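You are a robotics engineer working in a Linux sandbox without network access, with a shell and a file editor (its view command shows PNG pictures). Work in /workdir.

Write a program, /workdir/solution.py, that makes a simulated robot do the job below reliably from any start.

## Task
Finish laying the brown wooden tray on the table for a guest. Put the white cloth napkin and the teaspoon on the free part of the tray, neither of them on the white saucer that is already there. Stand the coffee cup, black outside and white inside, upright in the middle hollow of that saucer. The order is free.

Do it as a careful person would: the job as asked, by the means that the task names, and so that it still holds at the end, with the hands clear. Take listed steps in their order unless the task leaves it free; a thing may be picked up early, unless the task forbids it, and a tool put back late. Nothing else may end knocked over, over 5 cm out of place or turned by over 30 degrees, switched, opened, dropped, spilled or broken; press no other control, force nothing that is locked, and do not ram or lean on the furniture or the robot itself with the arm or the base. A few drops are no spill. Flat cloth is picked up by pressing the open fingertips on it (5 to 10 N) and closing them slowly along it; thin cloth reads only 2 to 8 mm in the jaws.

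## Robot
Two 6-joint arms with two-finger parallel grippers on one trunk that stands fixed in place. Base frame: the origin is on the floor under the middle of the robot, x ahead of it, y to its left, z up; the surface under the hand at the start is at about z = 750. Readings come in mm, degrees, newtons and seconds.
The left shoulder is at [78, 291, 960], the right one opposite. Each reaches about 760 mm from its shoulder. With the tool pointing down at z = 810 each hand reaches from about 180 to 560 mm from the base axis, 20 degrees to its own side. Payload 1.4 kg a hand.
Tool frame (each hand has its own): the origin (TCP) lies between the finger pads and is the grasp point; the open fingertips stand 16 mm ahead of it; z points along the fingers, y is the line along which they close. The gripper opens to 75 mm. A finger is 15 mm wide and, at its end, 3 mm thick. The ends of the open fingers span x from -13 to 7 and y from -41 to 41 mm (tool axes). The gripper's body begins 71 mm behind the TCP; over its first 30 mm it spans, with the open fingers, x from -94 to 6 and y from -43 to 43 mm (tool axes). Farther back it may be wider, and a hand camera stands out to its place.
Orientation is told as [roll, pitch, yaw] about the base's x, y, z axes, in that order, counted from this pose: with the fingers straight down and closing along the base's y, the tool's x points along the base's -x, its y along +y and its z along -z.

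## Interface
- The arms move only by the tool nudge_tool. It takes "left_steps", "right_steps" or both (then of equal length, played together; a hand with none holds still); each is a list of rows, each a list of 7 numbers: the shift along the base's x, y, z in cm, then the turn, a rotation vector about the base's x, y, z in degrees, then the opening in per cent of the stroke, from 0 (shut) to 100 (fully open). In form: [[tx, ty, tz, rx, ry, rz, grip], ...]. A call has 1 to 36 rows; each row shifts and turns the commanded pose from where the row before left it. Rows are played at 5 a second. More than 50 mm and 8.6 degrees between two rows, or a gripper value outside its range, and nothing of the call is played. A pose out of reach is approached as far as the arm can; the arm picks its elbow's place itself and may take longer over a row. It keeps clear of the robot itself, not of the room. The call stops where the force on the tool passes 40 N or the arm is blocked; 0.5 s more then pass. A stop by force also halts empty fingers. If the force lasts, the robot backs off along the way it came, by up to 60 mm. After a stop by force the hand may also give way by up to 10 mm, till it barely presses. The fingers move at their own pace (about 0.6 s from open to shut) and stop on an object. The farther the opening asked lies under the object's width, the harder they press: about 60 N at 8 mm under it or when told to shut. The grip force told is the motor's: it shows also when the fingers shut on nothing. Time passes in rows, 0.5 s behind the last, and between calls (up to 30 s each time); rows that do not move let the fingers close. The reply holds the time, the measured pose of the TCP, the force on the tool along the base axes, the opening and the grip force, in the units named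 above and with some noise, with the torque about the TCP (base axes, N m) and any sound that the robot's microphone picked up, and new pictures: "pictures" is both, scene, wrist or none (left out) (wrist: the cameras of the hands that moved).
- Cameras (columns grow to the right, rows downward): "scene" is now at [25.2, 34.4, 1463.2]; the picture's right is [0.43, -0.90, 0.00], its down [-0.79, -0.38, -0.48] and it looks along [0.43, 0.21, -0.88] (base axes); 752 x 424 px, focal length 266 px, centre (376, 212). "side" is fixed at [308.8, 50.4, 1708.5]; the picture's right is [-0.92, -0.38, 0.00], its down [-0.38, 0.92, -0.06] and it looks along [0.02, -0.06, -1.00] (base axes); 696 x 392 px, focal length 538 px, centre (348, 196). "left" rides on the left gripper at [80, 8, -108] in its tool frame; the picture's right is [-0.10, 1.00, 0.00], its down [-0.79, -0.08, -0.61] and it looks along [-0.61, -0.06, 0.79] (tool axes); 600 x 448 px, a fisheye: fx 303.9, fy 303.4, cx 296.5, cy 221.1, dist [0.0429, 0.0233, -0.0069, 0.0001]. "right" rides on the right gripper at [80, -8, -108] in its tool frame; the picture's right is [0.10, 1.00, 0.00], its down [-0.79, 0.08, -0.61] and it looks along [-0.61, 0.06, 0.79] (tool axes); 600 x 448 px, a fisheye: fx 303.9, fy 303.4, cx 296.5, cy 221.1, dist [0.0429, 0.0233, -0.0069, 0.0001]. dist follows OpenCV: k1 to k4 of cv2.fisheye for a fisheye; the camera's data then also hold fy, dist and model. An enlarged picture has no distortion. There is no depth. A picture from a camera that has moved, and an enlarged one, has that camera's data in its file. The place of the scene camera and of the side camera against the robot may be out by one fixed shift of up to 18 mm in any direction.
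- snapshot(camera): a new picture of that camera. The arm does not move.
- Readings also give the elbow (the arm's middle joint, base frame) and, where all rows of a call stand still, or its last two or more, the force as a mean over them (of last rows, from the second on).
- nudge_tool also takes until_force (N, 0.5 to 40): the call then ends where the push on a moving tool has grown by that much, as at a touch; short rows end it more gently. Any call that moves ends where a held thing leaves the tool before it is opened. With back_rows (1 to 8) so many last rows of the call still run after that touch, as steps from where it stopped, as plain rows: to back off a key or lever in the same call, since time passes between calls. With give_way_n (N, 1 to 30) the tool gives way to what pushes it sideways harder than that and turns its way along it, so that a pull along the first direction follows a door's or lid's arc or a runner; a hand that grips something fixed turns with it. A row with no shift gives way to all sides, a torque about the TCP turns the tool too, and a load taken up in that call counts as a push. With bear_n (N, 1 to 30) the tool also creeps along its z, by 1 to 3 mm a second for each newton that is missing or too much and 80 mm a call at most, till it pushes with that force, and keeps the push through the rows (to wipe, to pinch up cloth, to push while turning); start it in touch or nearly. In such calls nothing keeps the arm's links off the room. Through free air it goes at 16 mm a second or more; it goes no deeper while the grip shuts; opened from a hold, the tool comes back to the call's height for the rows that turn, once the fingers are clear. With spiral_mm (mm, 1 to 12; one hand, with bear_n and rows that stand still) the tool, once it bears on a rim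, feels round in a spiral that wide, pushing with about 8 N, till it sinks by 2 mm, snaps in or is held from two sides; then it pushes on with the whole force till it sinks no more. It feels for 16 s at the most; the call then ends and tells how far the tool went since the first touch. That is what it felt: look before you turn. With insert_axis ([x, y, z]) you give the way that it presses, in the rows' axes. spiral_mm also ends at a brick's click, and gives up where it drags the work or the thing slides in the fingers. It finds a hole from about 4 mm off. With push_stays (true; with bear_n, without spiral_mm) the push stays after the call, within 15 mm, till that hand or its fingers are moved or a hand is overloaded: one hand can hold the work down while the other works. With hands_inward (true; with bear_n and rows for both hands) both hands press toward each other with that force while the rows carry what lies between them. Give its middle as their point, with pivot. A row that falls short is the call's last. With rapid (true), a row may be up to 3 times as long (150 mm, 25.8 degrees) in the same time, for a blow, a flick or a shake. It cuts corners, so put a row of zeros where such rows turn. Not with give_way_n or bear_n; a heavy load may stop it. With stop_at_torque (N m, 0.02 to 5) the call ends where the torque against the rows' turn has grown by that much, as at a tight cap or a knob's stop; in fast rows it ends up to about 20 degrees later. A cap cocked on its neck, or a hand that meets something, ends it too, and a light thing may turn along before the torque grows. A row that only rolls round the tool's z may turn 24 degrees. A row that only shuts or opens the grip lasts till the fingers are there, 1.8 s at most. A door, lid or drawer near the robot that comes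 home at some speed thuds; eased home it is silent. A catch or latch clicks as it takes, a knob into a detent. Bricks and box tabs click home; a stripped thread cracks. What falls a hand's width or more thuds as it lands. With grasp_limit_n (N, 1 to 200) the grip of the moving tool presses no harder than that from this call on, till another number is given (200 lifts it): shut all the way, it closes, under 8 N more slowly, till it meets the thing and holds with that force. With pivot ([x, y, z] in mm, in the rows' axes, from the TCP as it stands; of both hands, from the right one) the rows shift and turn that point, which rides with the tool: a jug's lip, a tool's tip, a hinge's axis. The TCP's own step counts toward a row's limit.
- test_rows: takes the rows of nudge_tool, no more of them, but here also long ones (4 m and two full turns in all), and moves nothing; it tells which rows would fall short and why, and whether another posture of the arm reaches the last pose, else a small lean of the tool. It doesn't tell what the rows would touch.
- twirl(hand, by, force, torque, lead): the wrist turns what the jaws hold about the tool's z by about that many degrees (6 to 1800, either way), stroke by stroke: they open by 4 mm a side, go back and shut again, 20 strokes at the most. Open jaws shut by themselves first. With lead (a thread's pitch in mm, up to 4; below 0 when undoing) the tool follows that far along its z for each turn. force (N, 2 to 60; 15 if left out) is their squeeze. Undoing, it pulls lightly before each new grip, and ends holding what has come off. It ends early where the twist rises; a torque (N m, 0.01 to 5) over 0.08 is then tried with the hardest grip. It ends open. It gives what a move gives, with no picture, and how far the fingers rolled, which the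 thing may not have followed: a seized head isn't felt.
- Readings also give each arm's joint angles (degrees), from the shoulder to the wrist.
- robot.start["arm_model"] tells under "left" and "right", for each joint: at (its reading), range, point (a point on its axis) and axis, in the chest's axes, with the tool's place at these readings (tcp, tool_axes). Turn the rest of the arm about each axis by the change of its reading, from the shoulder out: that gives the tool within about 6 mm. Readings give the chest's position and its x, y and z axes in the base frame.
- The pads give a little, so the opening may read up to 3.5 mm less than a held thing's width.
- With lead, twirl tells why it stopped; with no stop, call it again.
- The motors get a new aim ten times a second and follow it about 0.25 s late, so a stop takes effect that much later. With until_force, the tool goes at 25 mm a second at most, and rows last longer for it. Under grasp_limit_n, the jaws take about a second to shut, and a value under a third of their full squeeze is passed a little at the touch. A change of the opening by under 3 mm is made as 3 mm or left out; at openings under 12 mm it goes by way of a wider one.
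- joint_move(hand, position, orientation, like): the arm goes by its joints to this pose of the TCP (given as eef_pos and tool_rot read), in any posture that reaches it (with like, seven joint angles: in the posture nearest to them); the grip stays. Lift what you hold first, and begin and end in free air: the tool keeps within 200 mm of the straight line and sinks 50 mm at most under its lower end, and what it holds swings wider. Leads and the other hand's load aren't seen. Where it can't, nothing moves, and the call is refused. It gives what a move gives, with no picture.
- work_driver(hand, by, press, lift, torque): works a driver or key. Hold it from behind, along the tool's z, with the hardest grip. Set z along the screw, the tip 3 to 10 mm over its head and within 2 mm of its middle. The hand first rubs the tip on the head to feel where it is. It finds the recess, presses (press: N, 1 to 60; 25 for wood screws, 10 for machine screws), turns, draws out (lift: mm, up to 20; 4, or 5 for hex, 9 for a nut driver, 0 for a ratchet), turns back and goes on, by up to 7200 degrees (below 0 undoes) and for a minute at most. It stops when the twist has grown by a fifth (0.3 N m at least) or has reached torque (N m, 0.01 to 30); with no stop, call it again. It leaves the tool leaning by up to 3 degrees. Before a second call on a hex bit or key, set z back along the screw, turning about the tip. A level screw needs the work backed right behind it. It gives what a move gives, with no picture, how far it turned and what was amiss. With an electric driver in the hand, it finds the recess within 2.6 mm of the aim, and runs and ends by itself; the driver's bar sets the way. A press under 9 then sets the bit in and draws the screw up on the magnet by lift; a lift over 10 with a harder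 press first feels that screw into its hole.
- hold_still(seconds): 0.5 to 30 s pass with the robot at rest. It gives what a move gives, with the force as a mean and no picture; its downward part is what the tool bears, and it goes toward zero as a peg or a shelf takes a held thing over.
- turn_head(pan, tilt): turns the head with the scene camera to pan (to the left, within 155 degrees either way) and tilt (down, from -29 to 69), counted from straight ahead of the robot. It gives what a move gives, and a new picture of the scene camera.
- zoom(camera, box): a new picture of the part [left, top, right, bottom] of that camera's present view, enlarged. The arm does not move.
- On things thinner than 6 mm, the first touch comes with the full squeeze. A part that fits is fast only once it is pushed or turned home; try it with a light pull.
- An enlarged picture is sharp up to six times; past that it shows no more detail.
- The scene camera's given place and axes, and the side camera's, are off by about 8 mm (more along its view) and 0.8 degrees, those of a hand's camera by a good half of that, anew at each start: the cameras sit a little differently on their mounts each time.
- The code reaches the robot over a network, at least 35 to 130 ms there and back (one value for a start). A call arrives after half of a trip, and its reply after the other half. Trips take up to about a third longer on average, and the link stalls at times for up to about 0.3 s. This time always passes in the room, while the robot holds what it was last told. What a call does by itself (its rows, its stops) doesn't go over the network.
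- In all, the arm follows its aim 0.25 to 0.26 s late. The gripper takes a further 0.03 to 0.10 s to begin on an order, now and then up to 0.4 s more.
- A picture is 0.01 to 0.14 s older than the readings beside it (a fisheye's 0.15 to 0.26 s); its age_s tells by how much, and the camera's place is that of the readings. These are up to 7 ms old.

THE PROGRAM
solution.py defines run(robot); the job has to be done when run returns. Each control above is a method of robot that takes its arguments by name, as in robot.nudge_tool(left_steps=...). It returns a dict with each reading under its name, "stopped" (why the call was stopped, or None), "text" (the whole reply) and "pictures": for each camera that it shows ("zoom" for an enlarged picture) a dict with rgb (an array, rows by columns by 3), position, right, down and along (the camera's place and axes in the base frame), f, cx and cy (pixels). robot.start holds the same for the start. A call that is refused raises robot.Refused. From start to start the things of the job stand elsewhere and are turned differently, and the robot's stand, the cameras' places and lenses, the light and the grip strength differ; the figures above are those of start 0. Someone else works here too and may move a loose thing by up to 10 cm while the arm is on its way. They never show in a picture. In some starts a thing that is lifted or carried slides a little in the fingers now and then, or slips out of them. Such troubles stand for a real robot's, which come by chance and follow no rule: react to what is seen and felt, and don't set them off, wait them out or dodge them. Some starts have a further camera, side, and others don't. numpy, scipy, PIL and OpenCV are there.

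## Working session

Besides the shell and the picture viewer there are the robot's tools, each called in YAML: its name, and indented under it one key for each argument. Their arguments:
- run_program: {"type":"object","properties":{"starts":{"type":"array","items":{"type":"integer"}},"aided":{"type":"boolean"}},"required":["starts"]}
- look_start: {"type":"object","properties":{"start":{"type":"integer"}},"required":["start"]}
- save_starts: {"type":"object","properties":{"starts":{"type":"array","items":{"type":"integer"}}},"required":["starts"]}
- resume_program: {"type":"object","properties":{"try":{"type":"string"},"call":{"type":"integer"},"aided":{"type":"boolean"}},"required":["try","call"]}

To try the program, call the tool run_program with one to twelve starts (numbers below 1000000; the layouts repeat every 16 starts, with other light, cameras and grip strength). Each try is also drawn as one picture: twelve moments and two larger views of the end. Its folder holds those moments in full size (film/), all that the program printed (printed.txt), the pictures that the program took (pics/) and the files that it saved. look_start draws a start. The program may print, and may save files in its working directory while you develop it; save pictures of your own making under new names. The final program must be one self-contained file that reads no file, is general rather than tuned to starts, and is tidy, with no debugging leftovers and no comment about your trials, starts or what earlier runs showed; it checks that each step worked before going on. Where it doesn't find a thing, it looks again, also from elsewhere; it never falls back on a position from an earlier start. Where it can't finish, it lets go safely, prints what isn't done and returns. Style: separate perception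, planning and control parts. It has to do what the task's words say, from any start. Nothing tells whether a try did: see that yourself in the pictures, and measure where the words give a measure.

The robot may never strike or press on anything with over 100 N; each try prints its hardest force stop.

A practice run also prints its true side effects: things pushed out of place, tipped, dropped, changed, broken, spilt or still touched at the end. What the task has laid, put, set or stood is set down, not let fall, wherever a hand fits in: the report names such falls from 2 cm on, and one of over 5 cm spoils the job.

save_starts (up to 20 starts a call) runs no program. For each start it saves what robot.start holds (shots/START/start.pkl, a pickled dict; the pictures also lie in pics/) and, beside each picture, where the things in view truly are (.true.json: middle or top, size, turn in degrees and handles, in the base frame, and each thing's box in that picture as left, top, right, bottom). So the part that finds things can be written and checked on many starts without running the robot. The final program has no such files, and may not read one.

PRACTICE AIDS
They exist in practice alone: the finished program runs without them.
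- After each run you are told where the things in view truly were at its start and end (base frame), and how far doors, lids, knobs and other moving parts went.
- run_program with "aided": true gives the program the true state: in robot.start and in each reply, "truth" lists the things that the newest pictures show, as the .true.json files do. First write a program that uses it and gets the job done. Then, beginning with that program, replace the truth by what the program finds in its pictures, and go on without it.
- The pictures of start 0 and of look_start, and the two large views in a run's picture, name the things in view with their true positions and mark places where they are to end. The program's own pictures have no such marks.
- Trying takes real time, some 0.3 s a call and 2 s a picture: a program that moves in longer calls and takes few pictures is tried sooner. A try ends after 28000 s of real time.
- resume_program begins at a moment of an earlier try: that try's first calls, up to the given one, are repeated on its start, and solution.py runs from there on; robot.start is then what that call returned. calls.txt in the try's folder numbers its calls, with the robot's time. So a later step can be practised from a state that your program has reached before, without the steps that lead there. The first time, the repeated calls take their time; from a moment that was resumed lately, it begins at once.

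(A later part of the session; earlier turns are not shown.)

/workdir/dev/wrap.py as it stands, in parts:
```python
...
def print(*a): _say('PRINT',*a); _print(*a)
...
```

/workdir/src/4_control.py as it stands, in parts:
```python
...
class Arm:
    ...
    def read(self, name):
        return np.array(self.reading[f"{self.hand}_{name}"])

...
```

run_program:
  starts: [56,57,58,59,60,61,62,63]

```text
start 56: the program ran to its end; ended at 247 s after 150 calls; force stops 0; side effects: none; picture: runs/021_start56/film.png
truly, at the start (base frame, mm): cloth napkin middle [393.0, 22.0, 752.0], its own corners [[401.0, 100.0, 751.0], [387.0, 94.0, 753.0], [392.0, 92.0, 753.0], [396.0, 94.0, 755.0]], 28% lying open; tray top [554.0, -61.0, 754.0], turned -134.0 degrees; teaspoon middle [443.0, 136.0, 757.0], turned -45.0 degrees; coffee cup middle [652.0, 217.0, 784.0], turned 131.0 degrees; saucer top [611.0, -30.0, 761.0], turned -135.0 degrees; wooden tray middle [554.0, -61.0, 757.0], turned -134.0 degrees; saucer middle [611.0, -30.0, 765.0], turned -135.0 degrees
truly, at the end (base frame, mm): cloth napkin middle [512.0, -142.0, 758.0], its own corners [[516.0, -68.0, 757.0], [504.0, -72.0, 757.0], [510.0, -73.0, 758.0], [515.0, -69.0, 759.0]], 26% lying open; tray top [553.0, -61.0, 754.0], turned -134.0 degrees; teaspoon middle [455.0, -50.0, 761.0], turned 40.0 degrees; coffee cup middle [600.0, -20.0, 796.0], turned 128.0 degrees; saucer top [611.0, -30.0, 761.0], turned -135.0 degrees
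The spoon: the hand doesn't see it where the head did. Looking again.
The tray is laid.

start 57: the program ran to its end; ended at 222 s after 141 calls; force stops 0; side effects: none; picture: runs/021_start57/film.png
truly, at the start (base frame, mm): cloth napkin middle [393.0, 22.0, 752.0], its own corners [[401.0, 100.0, 751.0], [387.0, 94.0, 753.0], [392.0, 92.0, 753.0], [396.0, 94.0, 755.0]], 28% lying open; tray top [554.0, -61.0, 754.0], turned -134.0 degrees; teaspoon middle [443.0, 140.0, 757.0], turned -21.0 degrees; coffee cup middle [645.0, 295.0, 784.0], turned 96.0 degrees; saucer top [611.0, -30.0, 761.0], turned -135.0 degrees; wooden tray middle [554.0, -61.0, 757.0], turned -134.0 degrees; saucer middle [611.0, -30.0, 765.0], turned -135.0 degrees
truly, at the end (base frame, mm): cloth napkin middle [509.0, -144.0, 762.0], its own corners [[487.0, -114.0, 755.0], [500.0, -76.0, 755.0], [502.0, -77.0, 755.0], [506.0, -76.0, 755.0]], 24% lying open; tray top [554.0, -61.0, 754.0], turned -134.0 degrees; teaspoon middle [460.0, -55.0, 761.0], turned 43.0 degrees; coffee cup middle [620.0, -20.0, 796.0], turned 38.0 degrees; saucer top [611.0, -30.0, 761.0], turned -135.0 degrees
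The tray is laid.

start 58: the program ran to its end; ended at 216 s after 134 calls; force stops 0; side effects: none; picture: runs/021_start58/film.png
truly, at the start (base frame, mm): cloth napkin middle [357.0, -14.0, 752.0], its own corners [[366.0, 65.0, 751.0], [351.0, 58.0, 753.0], [357.0, 57.0, 753.0], [361.0, 59.0, 755.0]], 28% lying open; tray top [518.0, -96.0, 754.0], turned -134.0 degrees; teaspoon middle [407.0, 100.0, 757.0], turned 155.0 degrees; coffee cup middle [556.0, 212.0, 784.0], turned -23.0 degrees; saucer top [576.0, -66.0, 761.0], turned -135.0 degrees; wooden tray middle [518.0, -96.0, 757.0], turned -134.0 degrees; saucer middle [576.0, -66.0, 765.0], turned -135.0 degrees
truly, at the end (base frame, mm): cloth napkin middle [473.0, -178.0, 758.0], its own corners [[482.0, -99.0, 755.0], [463.0, -110.0, 757.0], [469.0, -110.0, 758.0], [471.0, -108.0, 760.0]], 27% lying open; tray top [518.0, -96.0, 754.0], turned -134.0 degrees; teaspoon middle [427.0, -88.0, 761.0], turned -135.0 degrees; coffee cup middle [586.0, -73.0, 796.0], turned -27.0 degrees; saucer top [576.0, -66.0, 761.0], turned -135.0 degrees
The tray is laid.

start 59: the program ran to its end; ended at 227 s after 134 calls; force stops 0; side effects: none; picture: runs/021_start59/film.png
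truly, at the start (base frame, mm): cloth napkin middle [322.0, 22.0, 752.0], its own corners [[330.0, 100.0, 751.0], [316.0, 94.0, 753.0], [322.0, 92.0, 753.0], [325.0, 94.0, 755.0]], 28% lying open; tray top [483.0, -61.0, 754.0], turned -134.0 degrees; teaspoon middle [346.0, 170.0, 757.0], turned 44.0 degrees; coffee cup middle [561.0, 325.0, 784.0], turned 130.0 degrees; saucer top [540.0, -30.0, 761.0], turned -135.0 degrees; wooden tray middle [483.0, -61.0, 757.0], turned -134.0 degrees; saucer middle [540.0, -30.0, 765.0], turned -135.0 degrees
truly, at the end (base frame, mm): cloth napkin middle [439.0, -143.0, 759.0], its own corners [[450.0, -66.0, 755.0], [433.0, -73.0, 757.0], [437.0, -77.0, 758.0], [440.0, -74.0, 760.0]], 26% lying open; tray top [483.0, -61.0, 754.0], turned -134.0 degrees; teaspoon middle [388.0, -58.0, 761.0], turned 46.0 degrees; coffee cup middle [528.0, -19.0, 796.0], turned 133.0 degrees; saucer top [540.0, -30.0, 761.0], turned -135.0 degrees
The tray is laid.

start 60: the program ran to its end; ended at 218 s after 136 calls; force stops 0; side effects: none; picture: runs/021_start60/film.png
truly, at the start (base frame, mm): cloth napkin middle [357.0, -14.0, 752.0], its own corners [[366.0, 65.0, 751.0], [351.0, 58.0, 753.0], [357.0, 57.0, 753.0], [361.0, 59.0, 755.0]], 28% lying open; tray top [518.0, -96.0, 754.0], turned -134.0 degrees; teaspoon middle [454.0, 219.0, 757.0], turned -138.0 degrees; coffee cup middle [627.0, 278.0, 784.0], turned 117.0 degrees; saucer top [576.0, -65.0, 761.0], turned -135.0 degrees; wooden tray middle [518.0, -96.0, 757.0], turned -134.0 degrees; saucer middle [576.0, -65.0, 765.0], turned -135.0 degrees
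truly, at the end (base frame, mm): cloth napkin middle [475.0, -176.0, 760.0], its own corners [[484.0, -99.0, 758.0], [468.0, -106.0, 757.0], [468.0, -110.0, 757.0], [468.0, -110.0, 758.0]], 26% lying open; tray top [518.0, -96.0, 754.0], turned -134.0 degrees; teaspoon middle [425.0, -90.0, 761.0], turned -131.0 degrees; coffee cup middle [567.0, -56.0, 796.0], turned 123.0 degrees; saucer top [576.0, -66.0, 761.0], turned -135.0 degrees
The tray is laid.

start 61: the program ran to its end; ended at 228 s after 138 calls; force stops 0; side effects: none; picture: runs/021_start61/film.png
truly, at the start (base frame, mm): cloth napkin middle [322.0, 22.0, 752.0], its own corners [[330.0, 100.0, 751.0], [316.0, 94.0, 753.0], [322.0, 92.0, 753.0], [325.0, 94.0, 755.0]], 28% lying open; tray top [483.0, -61.0, 754.0], turned -134.0 degrees; teaspoon middle [403.0, 134.0, 757.0], turned -45.0 degrees; coffee cup middle [605.0, 291.0, 784.0], turned 125.0 degrees; saucer top [540.0, -30.0, 761.0], turned -135.0 degrees; wooden tray middle [483.0, -61.0, 757.0], turned -134.0 degrees; saucer middle [540.0, -30.0, 765.0], turned -135.0 degrees
truly, at the end (base frame, mm): cloth napkin middle [442.0, -143.0, 760.0], its own corners [[450.0, -66.0, 755.0], [431.0, -74.0, 757.0], [433.0, -78.0, 757.0], [437.0, -76.0, 759.0]], 26% lying open; tray top [483.0, -61.0, 754.0], turned -134.0 degrees; teaspoon middle [392.0, -50.0, 761.0], turned -132.0 degrees; coffee cup middle [535.0, -16.0, 796.0], turned 115.0 degrees; saucer top [541.0, -30.0, 761.0], turned -135.0 degrees
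The tray is laid.

start 62: the program ran to its end; ended at 236 s after 145 calls; force stops 0; side effects: none; picture: runs/021_start62/film.png
truly, at the start (base frame, mm): cloth napkin middle [393.0, -49.0, 752.0], its own corners [[401.0, 30.0, 751.0], [387.0, 23.0, 753.0], [392.0, 21.0, 753.0], [396.0, 24.0, 755.0]], 28% lying open; tray top [554.0, -131.0, 754.0], turned -134.0 degrees; teaspoon middle [474.0, 64.0, 757.0], turned -45.0 degrees; coffee cup middle [555.0, 154.0, 784.0], turned 32.0 degrees; saucer top [611.0, -101.0, 761.0], turned -135.0 degrees; wooden tray middle [554.0, -131.0, 757.0], turned -134.0 degrees; saucer middle [611.0, -101.0, 765.0], turned -135.0 degrees
truly, at the end (base frame, mm): cloth napkin middle [513.0, -208.0, 758.0], its own corners [[521.0, -131.0, 757.0], [506.0, -137.0, 758.0], [512.0, -139.0, 758.0], [513.0, -138.0, 762.0]], 28% lying open; tray top [554.0, -131.0, 754.0], turned -134.0 degrees; teaspoon middle [463.0, -122.0, 761.0], turned -133.0 degrees; coffee cup middle [621.0, -94.0, 796.0], turned 36.0 degrees; saucer top [611.0, -101.0, 761.0], turned -135.0 degrees
The tray is laid.

start 63: the program ran to its end; ended at 250 s after 154 calls; force stops 0; side effects: none; picture: runs/021_start63/film.png
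truly, at the start (base frame, mm): cloth napkin middle [357.0, -14.0, 752.0], its own corners [[366.0, 65.0, 751.0], [351.0, 58.0, 753.0], [357.0, 57.0, 753.0], [361.0, 59.0, 755.0]], 28% lying open; tray top [518.0, -96.0, 754.0], turned -134.0 degrees; teaspoon middle [400.0, 102.0, 757.0], turned -32.0 degrees; coffee cup middle [639.0, 263.0, 784.0], turned -71.0 degrees; saucer top [576.0, -66.0, 761.0], turned -135.0 degrees; wooden tray middle [518.0, -96.0, 757.0], turned -134.0 degrees; saucer middle [576.0, -66.0, 765.0], turned -135.0 degrees
truly, at the end (base frame, mm): cloth napkin middle [485.0, -170.0, 760.0], its own corners [[472.0, -130.0, 755.0], [477.0, -100.0, 756.0], [479.0, -103.0, 762.0], [479.0, -105.0, 769.0]], 25% lying open; tray top [518.0, -96.0, 754.0], turned -134.0 degrees; teaspoon middle [424.0, -91.0, 761.0], turned 46.0 degrees; coffee cup middle [580.0, -79.0, 796.0], turned -69.0 degrees; saucer top [576.0, -66.0, 761.0], turned -135.0 degrees
The tray is laid.
```

```bash
cd /workdir && ls runs/021_start56 runs/021_start56/film; python3 -c "
from PIL import Image
for s in (56,57): print(Image.open(f'runs/021_start{s}/film.png').size)
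import glob
for f in sorted(glob.glob('runs/021_start56/film/*')): print(f, Image.open(f).size if f.endswith('png') or f.endswith('jpg') else '')
"; ls runs/021_start56/pics | tail -12
```

```text
runs/021_start56:
calls.txt
film
film.png
pics
printed.txt
solution.py

runs/021_start56/film:
00_0s.png
01_21s.png
02_32s.png
03_61s.png
04_79s.png
05_99s.png
06_115s.png
07_135s.png
08_163s.png
09_194s.png
10_220s.png
11_247s.png
(1280, 1000)
(1280, 1000)
runs/021_start56/film/00_0s.png (640, 400)
runs/021_start56/film/01_21s.png (640, 400)
runs/021_start56/film/02_32s.png (640, 400)
runs/021_start56/film/03_61s.png (640, 400)
runs/021_start56/film/04_79s.png (640, 400)
runs/021_start56/film/05_99s.png (640, 400)
runs/021_start56/film/06_115s.png (640, 400)
runs/021_start56/film/07_135s.png (640, 400)
runs/021_start56/film/08_163s.png (640, 400)
runs/021_start56/film/09_194s.png (640, 400)
runs/021_start56/film/10_220s.png (640, 400)
runs/021_start56/film/11_247s.png (640, 400)
166_zoom.json
166_zoom.png
173_zoom.json
173_zoom.png
174_zoom.json
174_zoom.png
176_zoom.json
176_zoom.png
177_zoom.json
177_zoom.png
178_zoom.json
178_zoom.png
```

View /workdir/runs/021_start57/film.png

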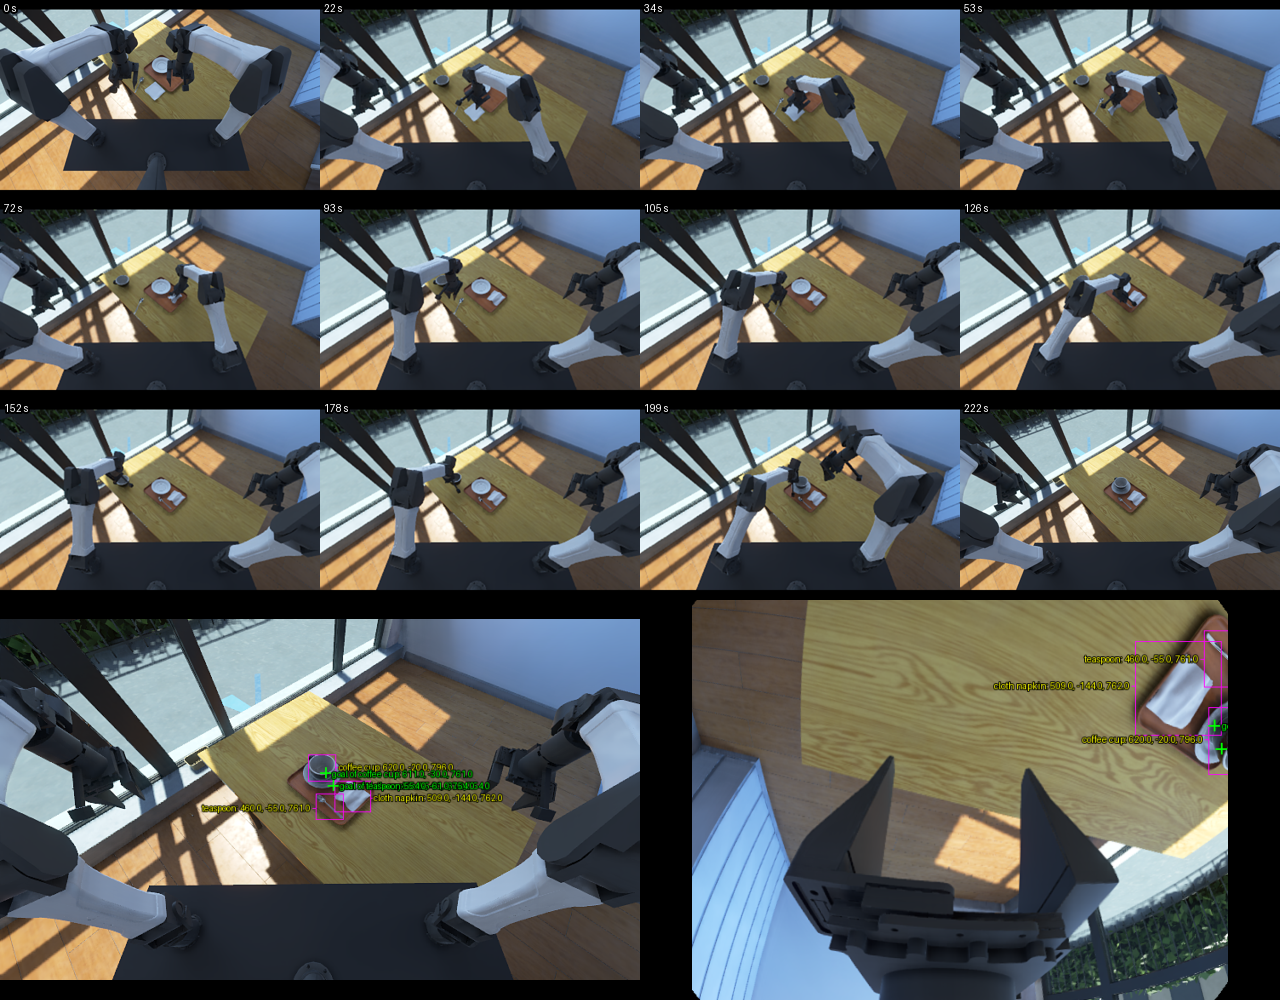

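```bash
cd /workdir && tail -12 runs/021_start56/calls.txt | cut -c1-200; cat > dev/ends2.py <<'EOF'
# ends2.py RUN... : the tray close-up of the last survey of an unaided run -> dev/t.png
import sys,glob,re,json
from PIL import Image,ImageDraw
ims=[]
for run in sys.argv[1:]:
    lines=open(run+'/calls.txt').read().splitlines()
    n=0
    for l in reversed(lines):
        if 'zoom' in l: n+=1
        elif n: break
    zs=sorted(glob.glob(run+'/pics/*_zoom.png'))
    im=Image.open(zs[-n]).convert('RGB'); im=im.resize((480,int(480*im.height/im.width)))
    ImageDraw.Draw(im).text((5,5),run[5:],fill=(255,0,0)); ims.append(im)
h=max(i.height for i in ims); c=4
out=Image.new('RGB',(480*c,h*((len(ims)+c-1)//c)))
for k,i in enumerate(ims): out.paste(i,(480*(k%c),h*(k//c)))
out.save('dev/t.png')
EOF
python3 dev/ends2.py runs/021_start*
cat > dev/seat.py <<'EOF'
import sys,numpy as np
# rows: start cupx cupy yaw saucerx saucery
for l in sys.stdin:
    s,x,y,a,u,v=map(float,l.split()); a=np.radians(a)
    print(int(s), round(float(np.hypot(x-14.5*np.cos(a)-u,y-14.5*np.sin(a)-v)),1))
EOF
python3 dev/seat.py <<'EOF'
56 600 -20 128 611 -30
57 620 -20 38 611 -30
58 586 -73 -27 576 -66
59 528 -19 133 540 -30
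60 567 -56 123 576 -66
61 535 -16 115 541 -30
62 621 -94 36 611 -101
63 580 -79 -69 576 -66
EOF
```

```text
139 230.2 s zoom
140 230.2 s zoom
141 233.9 s nudge_tool
142 236.1 s nudge_tool
143 237.8 s nudge_tool
144 242.5 s nudge_tool
145 246.1 s nudge_tool
146 246.2 s zoom
147 246.4 s zoom
148 246.5 s zoom
149 246.7 s zoom
150 246.8 s zoom
56 2.5
57 2.7
58 2.9
59 2.1
60 2.4
61 0.9
62 2.3
63 1.3
```

View /workdir/dev/t.png

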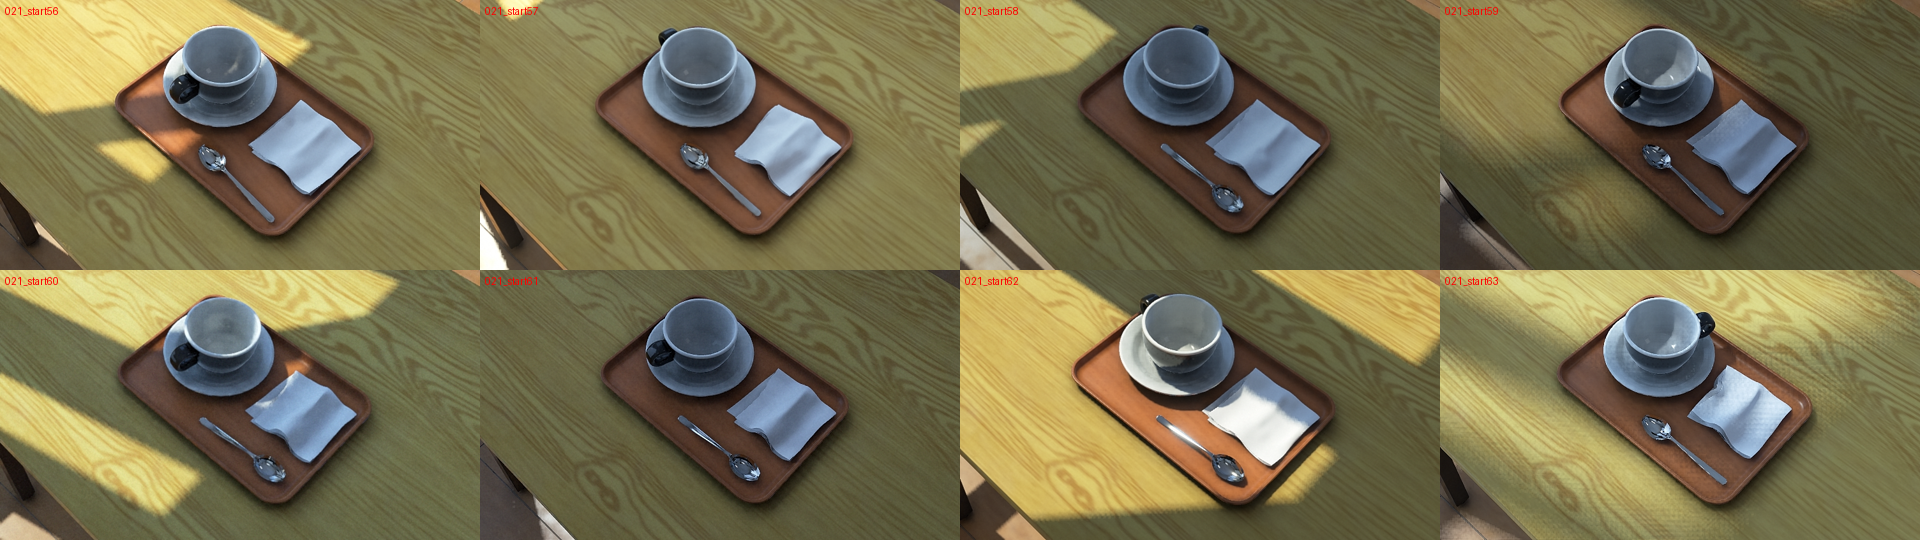

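run_program:
  starts: [64,65,66,67,68,69,70,71,100,205,318,431]

```text
start 64: the program ran to its end; ended at 239 s after 147 calls; force stops 0; side effects: none; picture: runs/022_start64/film.png
truly, at the start (base frame, mm): cloth napkin middle [287.0, -14.0, 752.0], its own corners [[295.0, 65.0, 751.0], [281.0, 58.0, 753.0], [286.0, 57.0, 753.0], [290.0, 59.0, 755.0]], 28% lying open; tray top [448.0, -96.0, 754.0], turned -134.0 degrees; teaspoon middle [278.0, 87.0, 757.0], turned 39.0 degrees; coffee cup middle [544.0, 245.0, 784.0], turned 5.0 degrees; saucer top [505.0, -66.0, 761.0], turned -135.0 degrees; wooden tray middle [448.0, -96.0, 757.0], turned -134.0 degrees; saucer middle [505.0, -66.0, 765.0], turned -135.0 degrees
truly, at the end (base frame, mm): cloth napkin middle [407.0, -178.0, 759.0], its own corners [[417.0, -101.0, 755.0], [399.0, -109.0, 757.0], [401.0, -112.0, 757.0], [405.0, -110.0, 759.0]], 25% lying open; tray top [448.0, -96.0, 754.0], turned -134.0 degrees; teaspoon middle [355.0, -88.0, 761.0], turned 45.0 degrees; coffee cup middle [517.0, -63.0, 796.0], turned 9.0 degrees; saucer top [505.0, -66.0, 761.0], turned -135.0 degrees
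The cup: the hand doesn't see it where the head did. Looking again.
The tray is laid.

start 65: the program ran to its end; ended at 355 s after 257 calls; force stops 0; side effects: none; picture: runs/022_start65/film.png
truly, at the start (base frame, mm): cloth napkin middle [393.0, -49.0, 752.0], its own corners [[401.0, 29.0, 751.0], [387.0, 23.0, 753.0], [392.0, 21.0, 753.0], [396.0, 24.0, 755.0]], 28% lying open; tray top [554.0, -132.0, 754.0], turned -134.0 degrees; teaspoon middle [444.0, 85.0, 757.0], turned 111.0 degrees; coffee cup middle [690.0, 153.0, 784.0], turned 97.0 degrees; saucer top [611.0, -101.0, 761.0], turned -135.0 degrees; wooden tray middle [554.0, -132.0, 757.0], turned -134.0 degrees; saucer middle [611.0, -101.0, 765.0], turned -135.0 degrees
truly, at the end (base frame, mm): cloth napkin middle [515.0, -211.0, 758.0], its own corners [[520.0, -134.0, 755.0], [504.0, -142.0, 757.0], [512.0, -141.0, 757.0], [515.0, -138.0, 761.0]], 26% lying open; tray top [554.0, -131.0, 754.0], turned -134.0 degrees; teaspoon middle [465.0, -124.0, 761.0], turned 45.0 degrees; coffee cup middle [612.0, -83.0, 796.0], turned 82.0 degrees; saucer top [611.0, -101.0, 761.0], turned -135.0 degrees
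The tray is laid.

start 66: the program ran to its end; ended at 296 s after 183 calls; force stops 0; side effects: none; picture: runs/022_start66/film.png
truly, at the start (base frame, mm): cloth napkin middle [322.0, -49.0, 752.0], its own corners [[330.0, 29.0, 751.0], [316.0, 23.0, 753.0], [322.0, 21.0, 753.0], [325.0, 24.0, 755.0]], 28% lying open; tray top [483.0, -132.0, 754.0], turned -134.0 degrees; teaspoon middle [372.0, 83.0, 757.0], turned 132.0 degrees; coffee cup middle [586.0, 173.0, 784.0], turned 84.0 degrees; saucer top [540.0, -101.0, 761.0], turned -135.0 degrees; wooden tray middle [483.0, -132.0, 757.0], turned -134.0 degrees; saucer middle [540.0, -101.0, 765.0], turned -135.0 degrees
truly, at the end (base frame, mm): cloth napkin middle [441.0, -211.0, 758.0], its own corners [[450.0, -133.0, 755.0], [430.0, -143.0, 757.0], [437.0, -142.0, 758.0], [440.0, -140.0, 762.0]], 27% lying open; tray top [483.0, -132.0, 754.0], turned -134.0 degrees; teaspoon middle [391.0, -125.0, 761.0], turned -135.0 degrees; coffee cup middle [552.0, -97.0, 796.0], turned 21.0 degrees; saucer top [540.0, -101.0, 761.0], turned -135.0 degrees; wooden tray middle [483.0, -132.0, 757.0], turned -134.0 degrees
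The cup: the hand's way leads out of its reach. Looking again.
The tray is laid.

start 67: the program ran to its end; ended at 232 s after 136 calls; force stops 0; side effects: none; picture: runs/022_start67/film.png
truly, at the start (base frame, mm): cloth napkin middle [357.0, -84.0, 752.0], its own corners [[366.0, -6.0, 751.0], [351.0, -12.0, 753.0], [357.0, -14.0, 753.0], [361.0, -12.0, 755.0]], 28% lying open; tray top [518.0, -167.0, 754.0], turned -134.0 degrees; teaspoon middle [307.0, -4.0, 757.0], turned -128.0 degrees; coffee cup middle [532.0, 114.0, 784.0], turned 35.0 degrees; saucer top [576.0, -136.0, 761.0], turned -135.0 degrees; wooden tray middle [518.0, -167.0, 757.0], turned -134.0 degrees; saucer middle [576.0, -136.0, 765.0], turned -135.0 degrees
truly, at the end (base frame, mm): cloth napkin middle [482.0, -249.0, 759.0], its own corners [[492.0, -171.0, 755.0], [474.0, -178.0, 757.0], [477.0, -181.0, 758.0], [471.0, -186.0, 758.0]], 26% lying open; tray top [519.0, -167.0, 754.0], turned -134.0 degrees; teaspoon middle [426.0, -160.0, 761.0], turned -134.0 degrees; coffee cup middle [586.0, -129.0, 796.0], turned 34.0 degrees; saucer top [577.0, -136.0, 761.0], turned -135.0 degrees; wooden tray middle [519.0, -167.0, 757.0], turned -134.0 degrees
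The tray is laid.

start 68: the program ran to its end; ended at 218 s after 136 calls; force stops 0; side effects: none; picture: runs/022_start68/film.png
truly, at the start (base frame, mm): cloth napkin middle [393.0, 22.0, 752.0], its own corners [[401.0, 100.0, 751.0], [387.0, 94.0, 753.0], [392.0, 92.0, 753.0], [396.0, 94.0, 755.0]], 28% lying open; tray top [554.0, -61.0, 754.0], turned -134.0 degrees; teaspoon middle [462.0, 201.0, 757.0], turned -156.0 degrees; coffee cup middle [666.0, 335.0, 784.0], turned -12.0 degrees; saucer top [611.0, -30.0, 761.0], turned -135.0 degrees; wooden tray middle [554.0, -61.0, 757.0], turned -134.0 degrees; saucer middle [611.0, -30.0, 765.0], turned -135.0 degrees
truly, at the end (base frame, mm): cloth napkin middle [514.0, -141.0, 758.0], its own corners [[523.0, -62.0, 755.0], [507.0, -70.0, 757.0], [510.0, -72.0, 758.0], [514.0, -69.0, 761.0]], 27% lying open; tray top [553.0, -61.0, 754.0], turned -134.0 degrees; teaspoon middle [461.0, -55.0, 761.0], turned -140.0 degrees; coffee cup middle [623.0, -37.0, 796.0], turned -25.0 degrees; saucer top [611.0, -30.0, 761.0], turned -135.0 degrees
The spoon: the hand doesn't see it where the head did. Looking again.
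The tray is laid.

start 69: the program ran to its end; ended at 252 s after 139 calls; force stops 0; side effects: none; picture: runs/022_start69/film.png
truly, at the start (base frame, mm): cloth napkin middle [322.0, 22.0, 752.0], its own corners [[330.0, 100.0, 751.0], [316.0, 94.0, 753.0], [322.0, 92.0, 753.0], [325.0, 94.0, 755.0]], 28% lying open; tray top [483.0, -61.0, 754.0], turned -134.0 degrees; teaspoon middle [403.0, 134.0, 757.0], turned -45.0 degrees; coffee cup middle [652.0, 164.0, 784.0], turned -28.0 degrees; saucer top [540.0, -30.0, 761.0], turned -135.0 degrees; wooden tray middle [483.0, -61.0, 757.0], turned -134.0 degrees; saucer middle [540.0, -30.0, 765.0], turned -135.0 degrees
truly, at the end (base frame, mm): cloth napkin middle [441.0, -145.0, 759.0], its own corners [[450.0, -68.0, 758.0], [434.0, -75.0, 757.0], [437.0, -77.0, 758.0], [437.0, -77.0, 759.0]], 25% lying open; tray top [483.0, -61.0, 754.0], turned -134.0 degrees; teaspoon middle [386.0, -53.0, 761.0], turned 43.0 degrees; coffee cup middle [546.0, -43.0, 796.0], turned -57.0 degrees; saucer top [540.0, -30.0, 761.0], turned -135.0 degrees
The tray is laid.

start 70: the program ran to its end; ended at 294 s after 163 calls; force stops 0; side effects: none; picture: runs/022_start70/film.png
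truly, at the start (base frame, mm): cloth napkin middle [357.0, -14.0, 752.0], its own corners [[366.0, 65.0, 751.0], [351.0, 58.0, 753.0], [357.0, 57.0, 753.0], [361.0, 59.0, 755.0]], 28% lying open; tray top [518.0, -96.0, 754.0], turned -134.0 degrees; teaspoon middle [395.0, 110.0, 757.0], turned -33.0 degrees; coffee cup middle [662.0, 158.0, 784.0], turned 67.0 degrees; saucer top [576.0, -66.0, 761.0], turned -135.0 degrees; wooden tray middle [518.0, -96.0, 757.0], turned -134.0 degrees; saucer middle [576.0, -66.0, 765.0], turned -135.0 degrees
truly, at the end (base frame, mm): cloth napkin middle [483.0, -175.0, 758.0], its own corners [[494.0, -97.0, 756.0], [477.0, -105.0, 757.0], [482.0, -106.0, 757.0], [489.0, -102.0, 759.0]], 27% lying open; tray top [518.0, -96.0, 754.0], turned -134.0 degrees; teaspoon middle [427.0, -89.0, 761.0], turned -135.0 degrees; coffee cup middle [589.0, -60.0, 796.0], turned 21.0 degrees; saucer top [576.0, -66.0, 761.0], turned -135.0 degrees
The spoon: stopped in row 6 (left hand): the held thing left the tool; the commanded pose is now the measured one. Looking again.
The tray is laid.

start 71: the program ran to its end; ended at 208 s after 130 calls; force stops 0; side effects: none; picture: runs/022_start71/film.png
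truly, at the start (base frame, mm): cloth napkin middle [357.0, -14.0, 752.0], its own corners [[366.0, 65.0, 751.0], [351.0, 58.0, 753.0], [357.0, 57.0, 753.0], [361.0, 59.0, 755.0]], 28% lying open; tray top [518.0, -96.0, 754.0], turned -134.0 degrees; teaspoon middle [393.0, 78.0, 757.0], turned 129.0 degrees; coffee cup middle [584.0, 265.0, 784.0], turned -127.0 degrees; saucer top [576.0, -65.0, 761.0], turned -135.0 degrees; wooden tray middle [518.0, -96.0, 757.0], turned -134.0 degrees; saucer middle [576.0, -65.0, 765.0], turned -135.0 degrees
truly, at the end (base frame, mm): cloth napkin middle [479.0, -179.0, 760.0], its own corners [[486.0, -102.0, 755.0], [469.0, -110.0, 757.0], [468.0, -116.0, 757.0], [471.0, -114.0, 758.0]], 25% lying open; tray top [520.0, -97.0, 754.0], turned -134.0 degrees; teaspoon middle [428.0, -90.0, 761.0], turned -136.0 degrees; coffee cup middle [568.0, -78.0, 796.0], turned -122.0 degrees; saucer top [577.0, -66.0, 761.0], turned -135.0 degrees
The tray is laid.

start 100: the program ran to its end; ended at 236 s after 146 calls; force stops 0; side effects: none; picture: runs/022_start100/film.png
truly, at the start (base frame, mm): cloth napkin middle [393.0, 22.0, 752.0], its own corners [[401.0, 100.0, 751.0], [387.0, 94.0, 753.0], [392.0, 92.0, 753.0], [396.0, 94.0, 755.0]], 28% lying open; tray top [554.0, -61.0, 754.0], turned -134.0 degrees; teaspoon middle [462.0, 201.0, 757.0], turned -156.0 degrees; coffee cup middle [666.0, 335.0, 784.0], turned -12.0 degrees; saucer top [611.0, -30.0, 761.0], turned -135.0 degrees; wooden tray middle [554.0, -61.0, 757.0], turned -134.0 degrees; saucer middle [611.0, -30.0, 765.0], turned -135.0 degrees
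truly, at the end (base frame, mm): cloth napkin middle [514.0, -140.0, 759.0], its own corners [[525.0, -61.0, 755.0], [508.0, -69.0, 757.0], [512.0, -72.0, 757.0], [516.0, -71.0, 760.0]], 26% lying open; tray top [554.0, -61.0, 754.0], turned -134.0 degrees; teaspoon middle [463.0, -54.0, 761.0], turned -135.0 degrees; coffee cup middle [622.0, -35.0, 796.0], turned -13.0 degrees; saucer top [611.0, -30.0, 761.0], turned -135.0 degrees
The tray is laid.

start 205: the program ran to its end; ended at 217 s after 134 calls; force stops 0; side effects: none; picture: runs/022_start205/film.png
truly, at the start (base frame, mm): cloth napkin middle [322.0, 22.0, 752.0], its own corners [[330.0, 100.0, 751.0], [316.0, 94.0, 753.0], [322.0, 92.0, 753.0], [325.0, 94.0, 755.0]], 28% lying open; tray top [483.0, -61.0, 754.0], turned -134.0 degrees; teaspoon middle [403.0, 134.0, 757.0], turned -45.0 degrees; coffee cup middle [605.0, 291.0, 784.0], turned 125.0 degrees; saucer top [540.0, -30.0, 761.0], turned -135.0 degrees; wooden tray middle [483.0, -61.0, 757.0], turned -134.0 degrees; saucer middle [540.0, -30.0, 765.0], turned -135.0 degrees
truly, at the end (base frame, mm): cloth napkin middle [436.0, -146.0, 760.0], its own corners [[444.0, -69.0, 755.0], [426.0, -78.0, 757.0], [429.0, -82.0, 757.0], [431.0, -80.0, 759.0]], 25% lying open; tray top [483.0, -61.0, 754.0], turned -134.0 degrees; teaspoon middle [393.0, -52.0, 761.0], turned -136.0 degrees; coffee cup middle [536.0, -14.0, 796.0], turned 104.0 degrees; saucer top [540.0, -30.0, 761.0], turned -135.0 degrees
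The tray is laid.

start 318: the program ran to its end; ended at 234 s after 147 calls; force stops 0; side effects: none; picture: runs/022_start318/film.png
truly, at the start (base frame, mm): cloth napkin middle [393.0, -49.0, 752.0], its own corners [[401.0, 29.0, 751.0], [387.0, 23.0, 753.0], [392.0, 21.0, 753.0], [396.0, 24.0, 755.0]], 28% lying open; tray top [554.0, -132.0, 754.0], turned -134.0 degrees; teaspoon middle [474.0, 64.0, 757.0], turned -45.0 degrees; coffee cup middle [555.0, 154.0, 784.0], turned 31.0 degrees; saucer top [611.0, -101.0, 761.0], turned -135.0 degrees; wooden tray middle [554.0, -132.0, 757.0], turned -134.0 degrees; saucer middle [611.0, -101.0, 765.0], turned -135.0 degrees
truly, at the end (base frame, mm): cloth napkin middle [516.0, -209.0, 758.0], its own corners [[523.0, -130.0, 755.0], [505.0, -139.0, 757.0], [510.0, -140.0, 758.0], [512.0, -139.0, 761.0]], 28% lying open; tray top [554.0, -131.0, 754.0], turned -134.0 degrees; teaspoon middle [465.0, -125.0, 761.0], turned -135.0 degrees; coffee cup middle [619.0, -94.0, 796.0], turned 38.0 degrees; saucer top [611.0, -101.0, 761.0], turned -135.0 degrees
The tray is laid.

start 431: the program ran to its end; ended at 254 s after 174 calls; force stops 0; side effects: none; picture: runs/022_start431/film.png
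truly, at the start (base frame, mm): cloth napkin middle [357.0, -14.0, 752.0], its own corners [[366.0, 65.0, 751.0], [351.0, 58.0, 753.0], [357.0, 57.0, 753.0], [361.0, 59.0, 755.0]], 28% lying open; tray top [518.0, -96.0, 754.0], turned -134.0 degrees; teaspoon middle [400.0, 102.0, 757.0], turned -32.0 degrees; coffee cup middle [639.0, 263.0, 784.0], turned -71.0 degrees; saucer top [576.0, -66.0, 761.0], turned -135.0 degrees; wooden tray middle [518.0, -96.0, 757.0], turned -134.0 degrees; saucer middle [576.0, -66.0, 765.0], turned -135.0 degrees
truly, at the end (base frame, mm): cloth napkin middle [476.0, -177.0, 758.0], its own corners [[482.0, -99.0, 756.0], [464.0, -108.0, 757.0], [468.0, -110.0, 757.0], [473.0, -106.0, 759.0]], 27% lying open; tray top [518.0, -96.0, 754.0], turned -134.0 degrees; teaspoon middle [426.0, -89.0, 761.0], turned 44.0 degrees; coffee cup middle [577.0, -79.0, 796.0], turned -73.0 degrees; saucer top [576.0, -66.0, 761.0], turned -135.0 degrees
The cup: the hand doesn't see it where the head did. Looking again.
The tray is laid.
```

```bash
cd /workdir; cp solution.py solution_v4.py; python3 dev/ends2.py runs/022_start{64,65,66,67,68,69,70,71,100,205,318,431}
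python3 dev/seat.py <<'EOF'
64 517 -63 9 505 -66
65 612 -83 82 611 -101
66 552 -97 21 540 -101
67 586 -129 34 577 -136
68 623 -37 -25 611 -30
69 546 -43 -57 540 -30
70 589 -60 21 576 -66
71 568 -78 -122 577 -66
100 622 -35 -13 611 -30
205 536 -14 104 540 -30
318 619 -94 38 611 -101
431 577 -79 -73 576 -66
EOF
awk '{print $4}' runs/022_start65/calls.txt | uniq -c | awk '{printf "%s%s ", $1, substr($2,1,1)}'
```

```text
64 2.4
65 3.8
66 1.9
67 3.2
68 1.4
69 2.1
70 1.0
71 1.3
100 3.6
205 2.0
318 3.9
431 3.4
2n 1t 10z 33n 5z 30n 5z 45n 5z 20n 2z 3n 2z 2n 2z 1n 2z 8n 2z 4n 2z 1n 2z 9n 2z 6n 2z 1n 2z 10n 2z 8n 2z 7n 17z 
```

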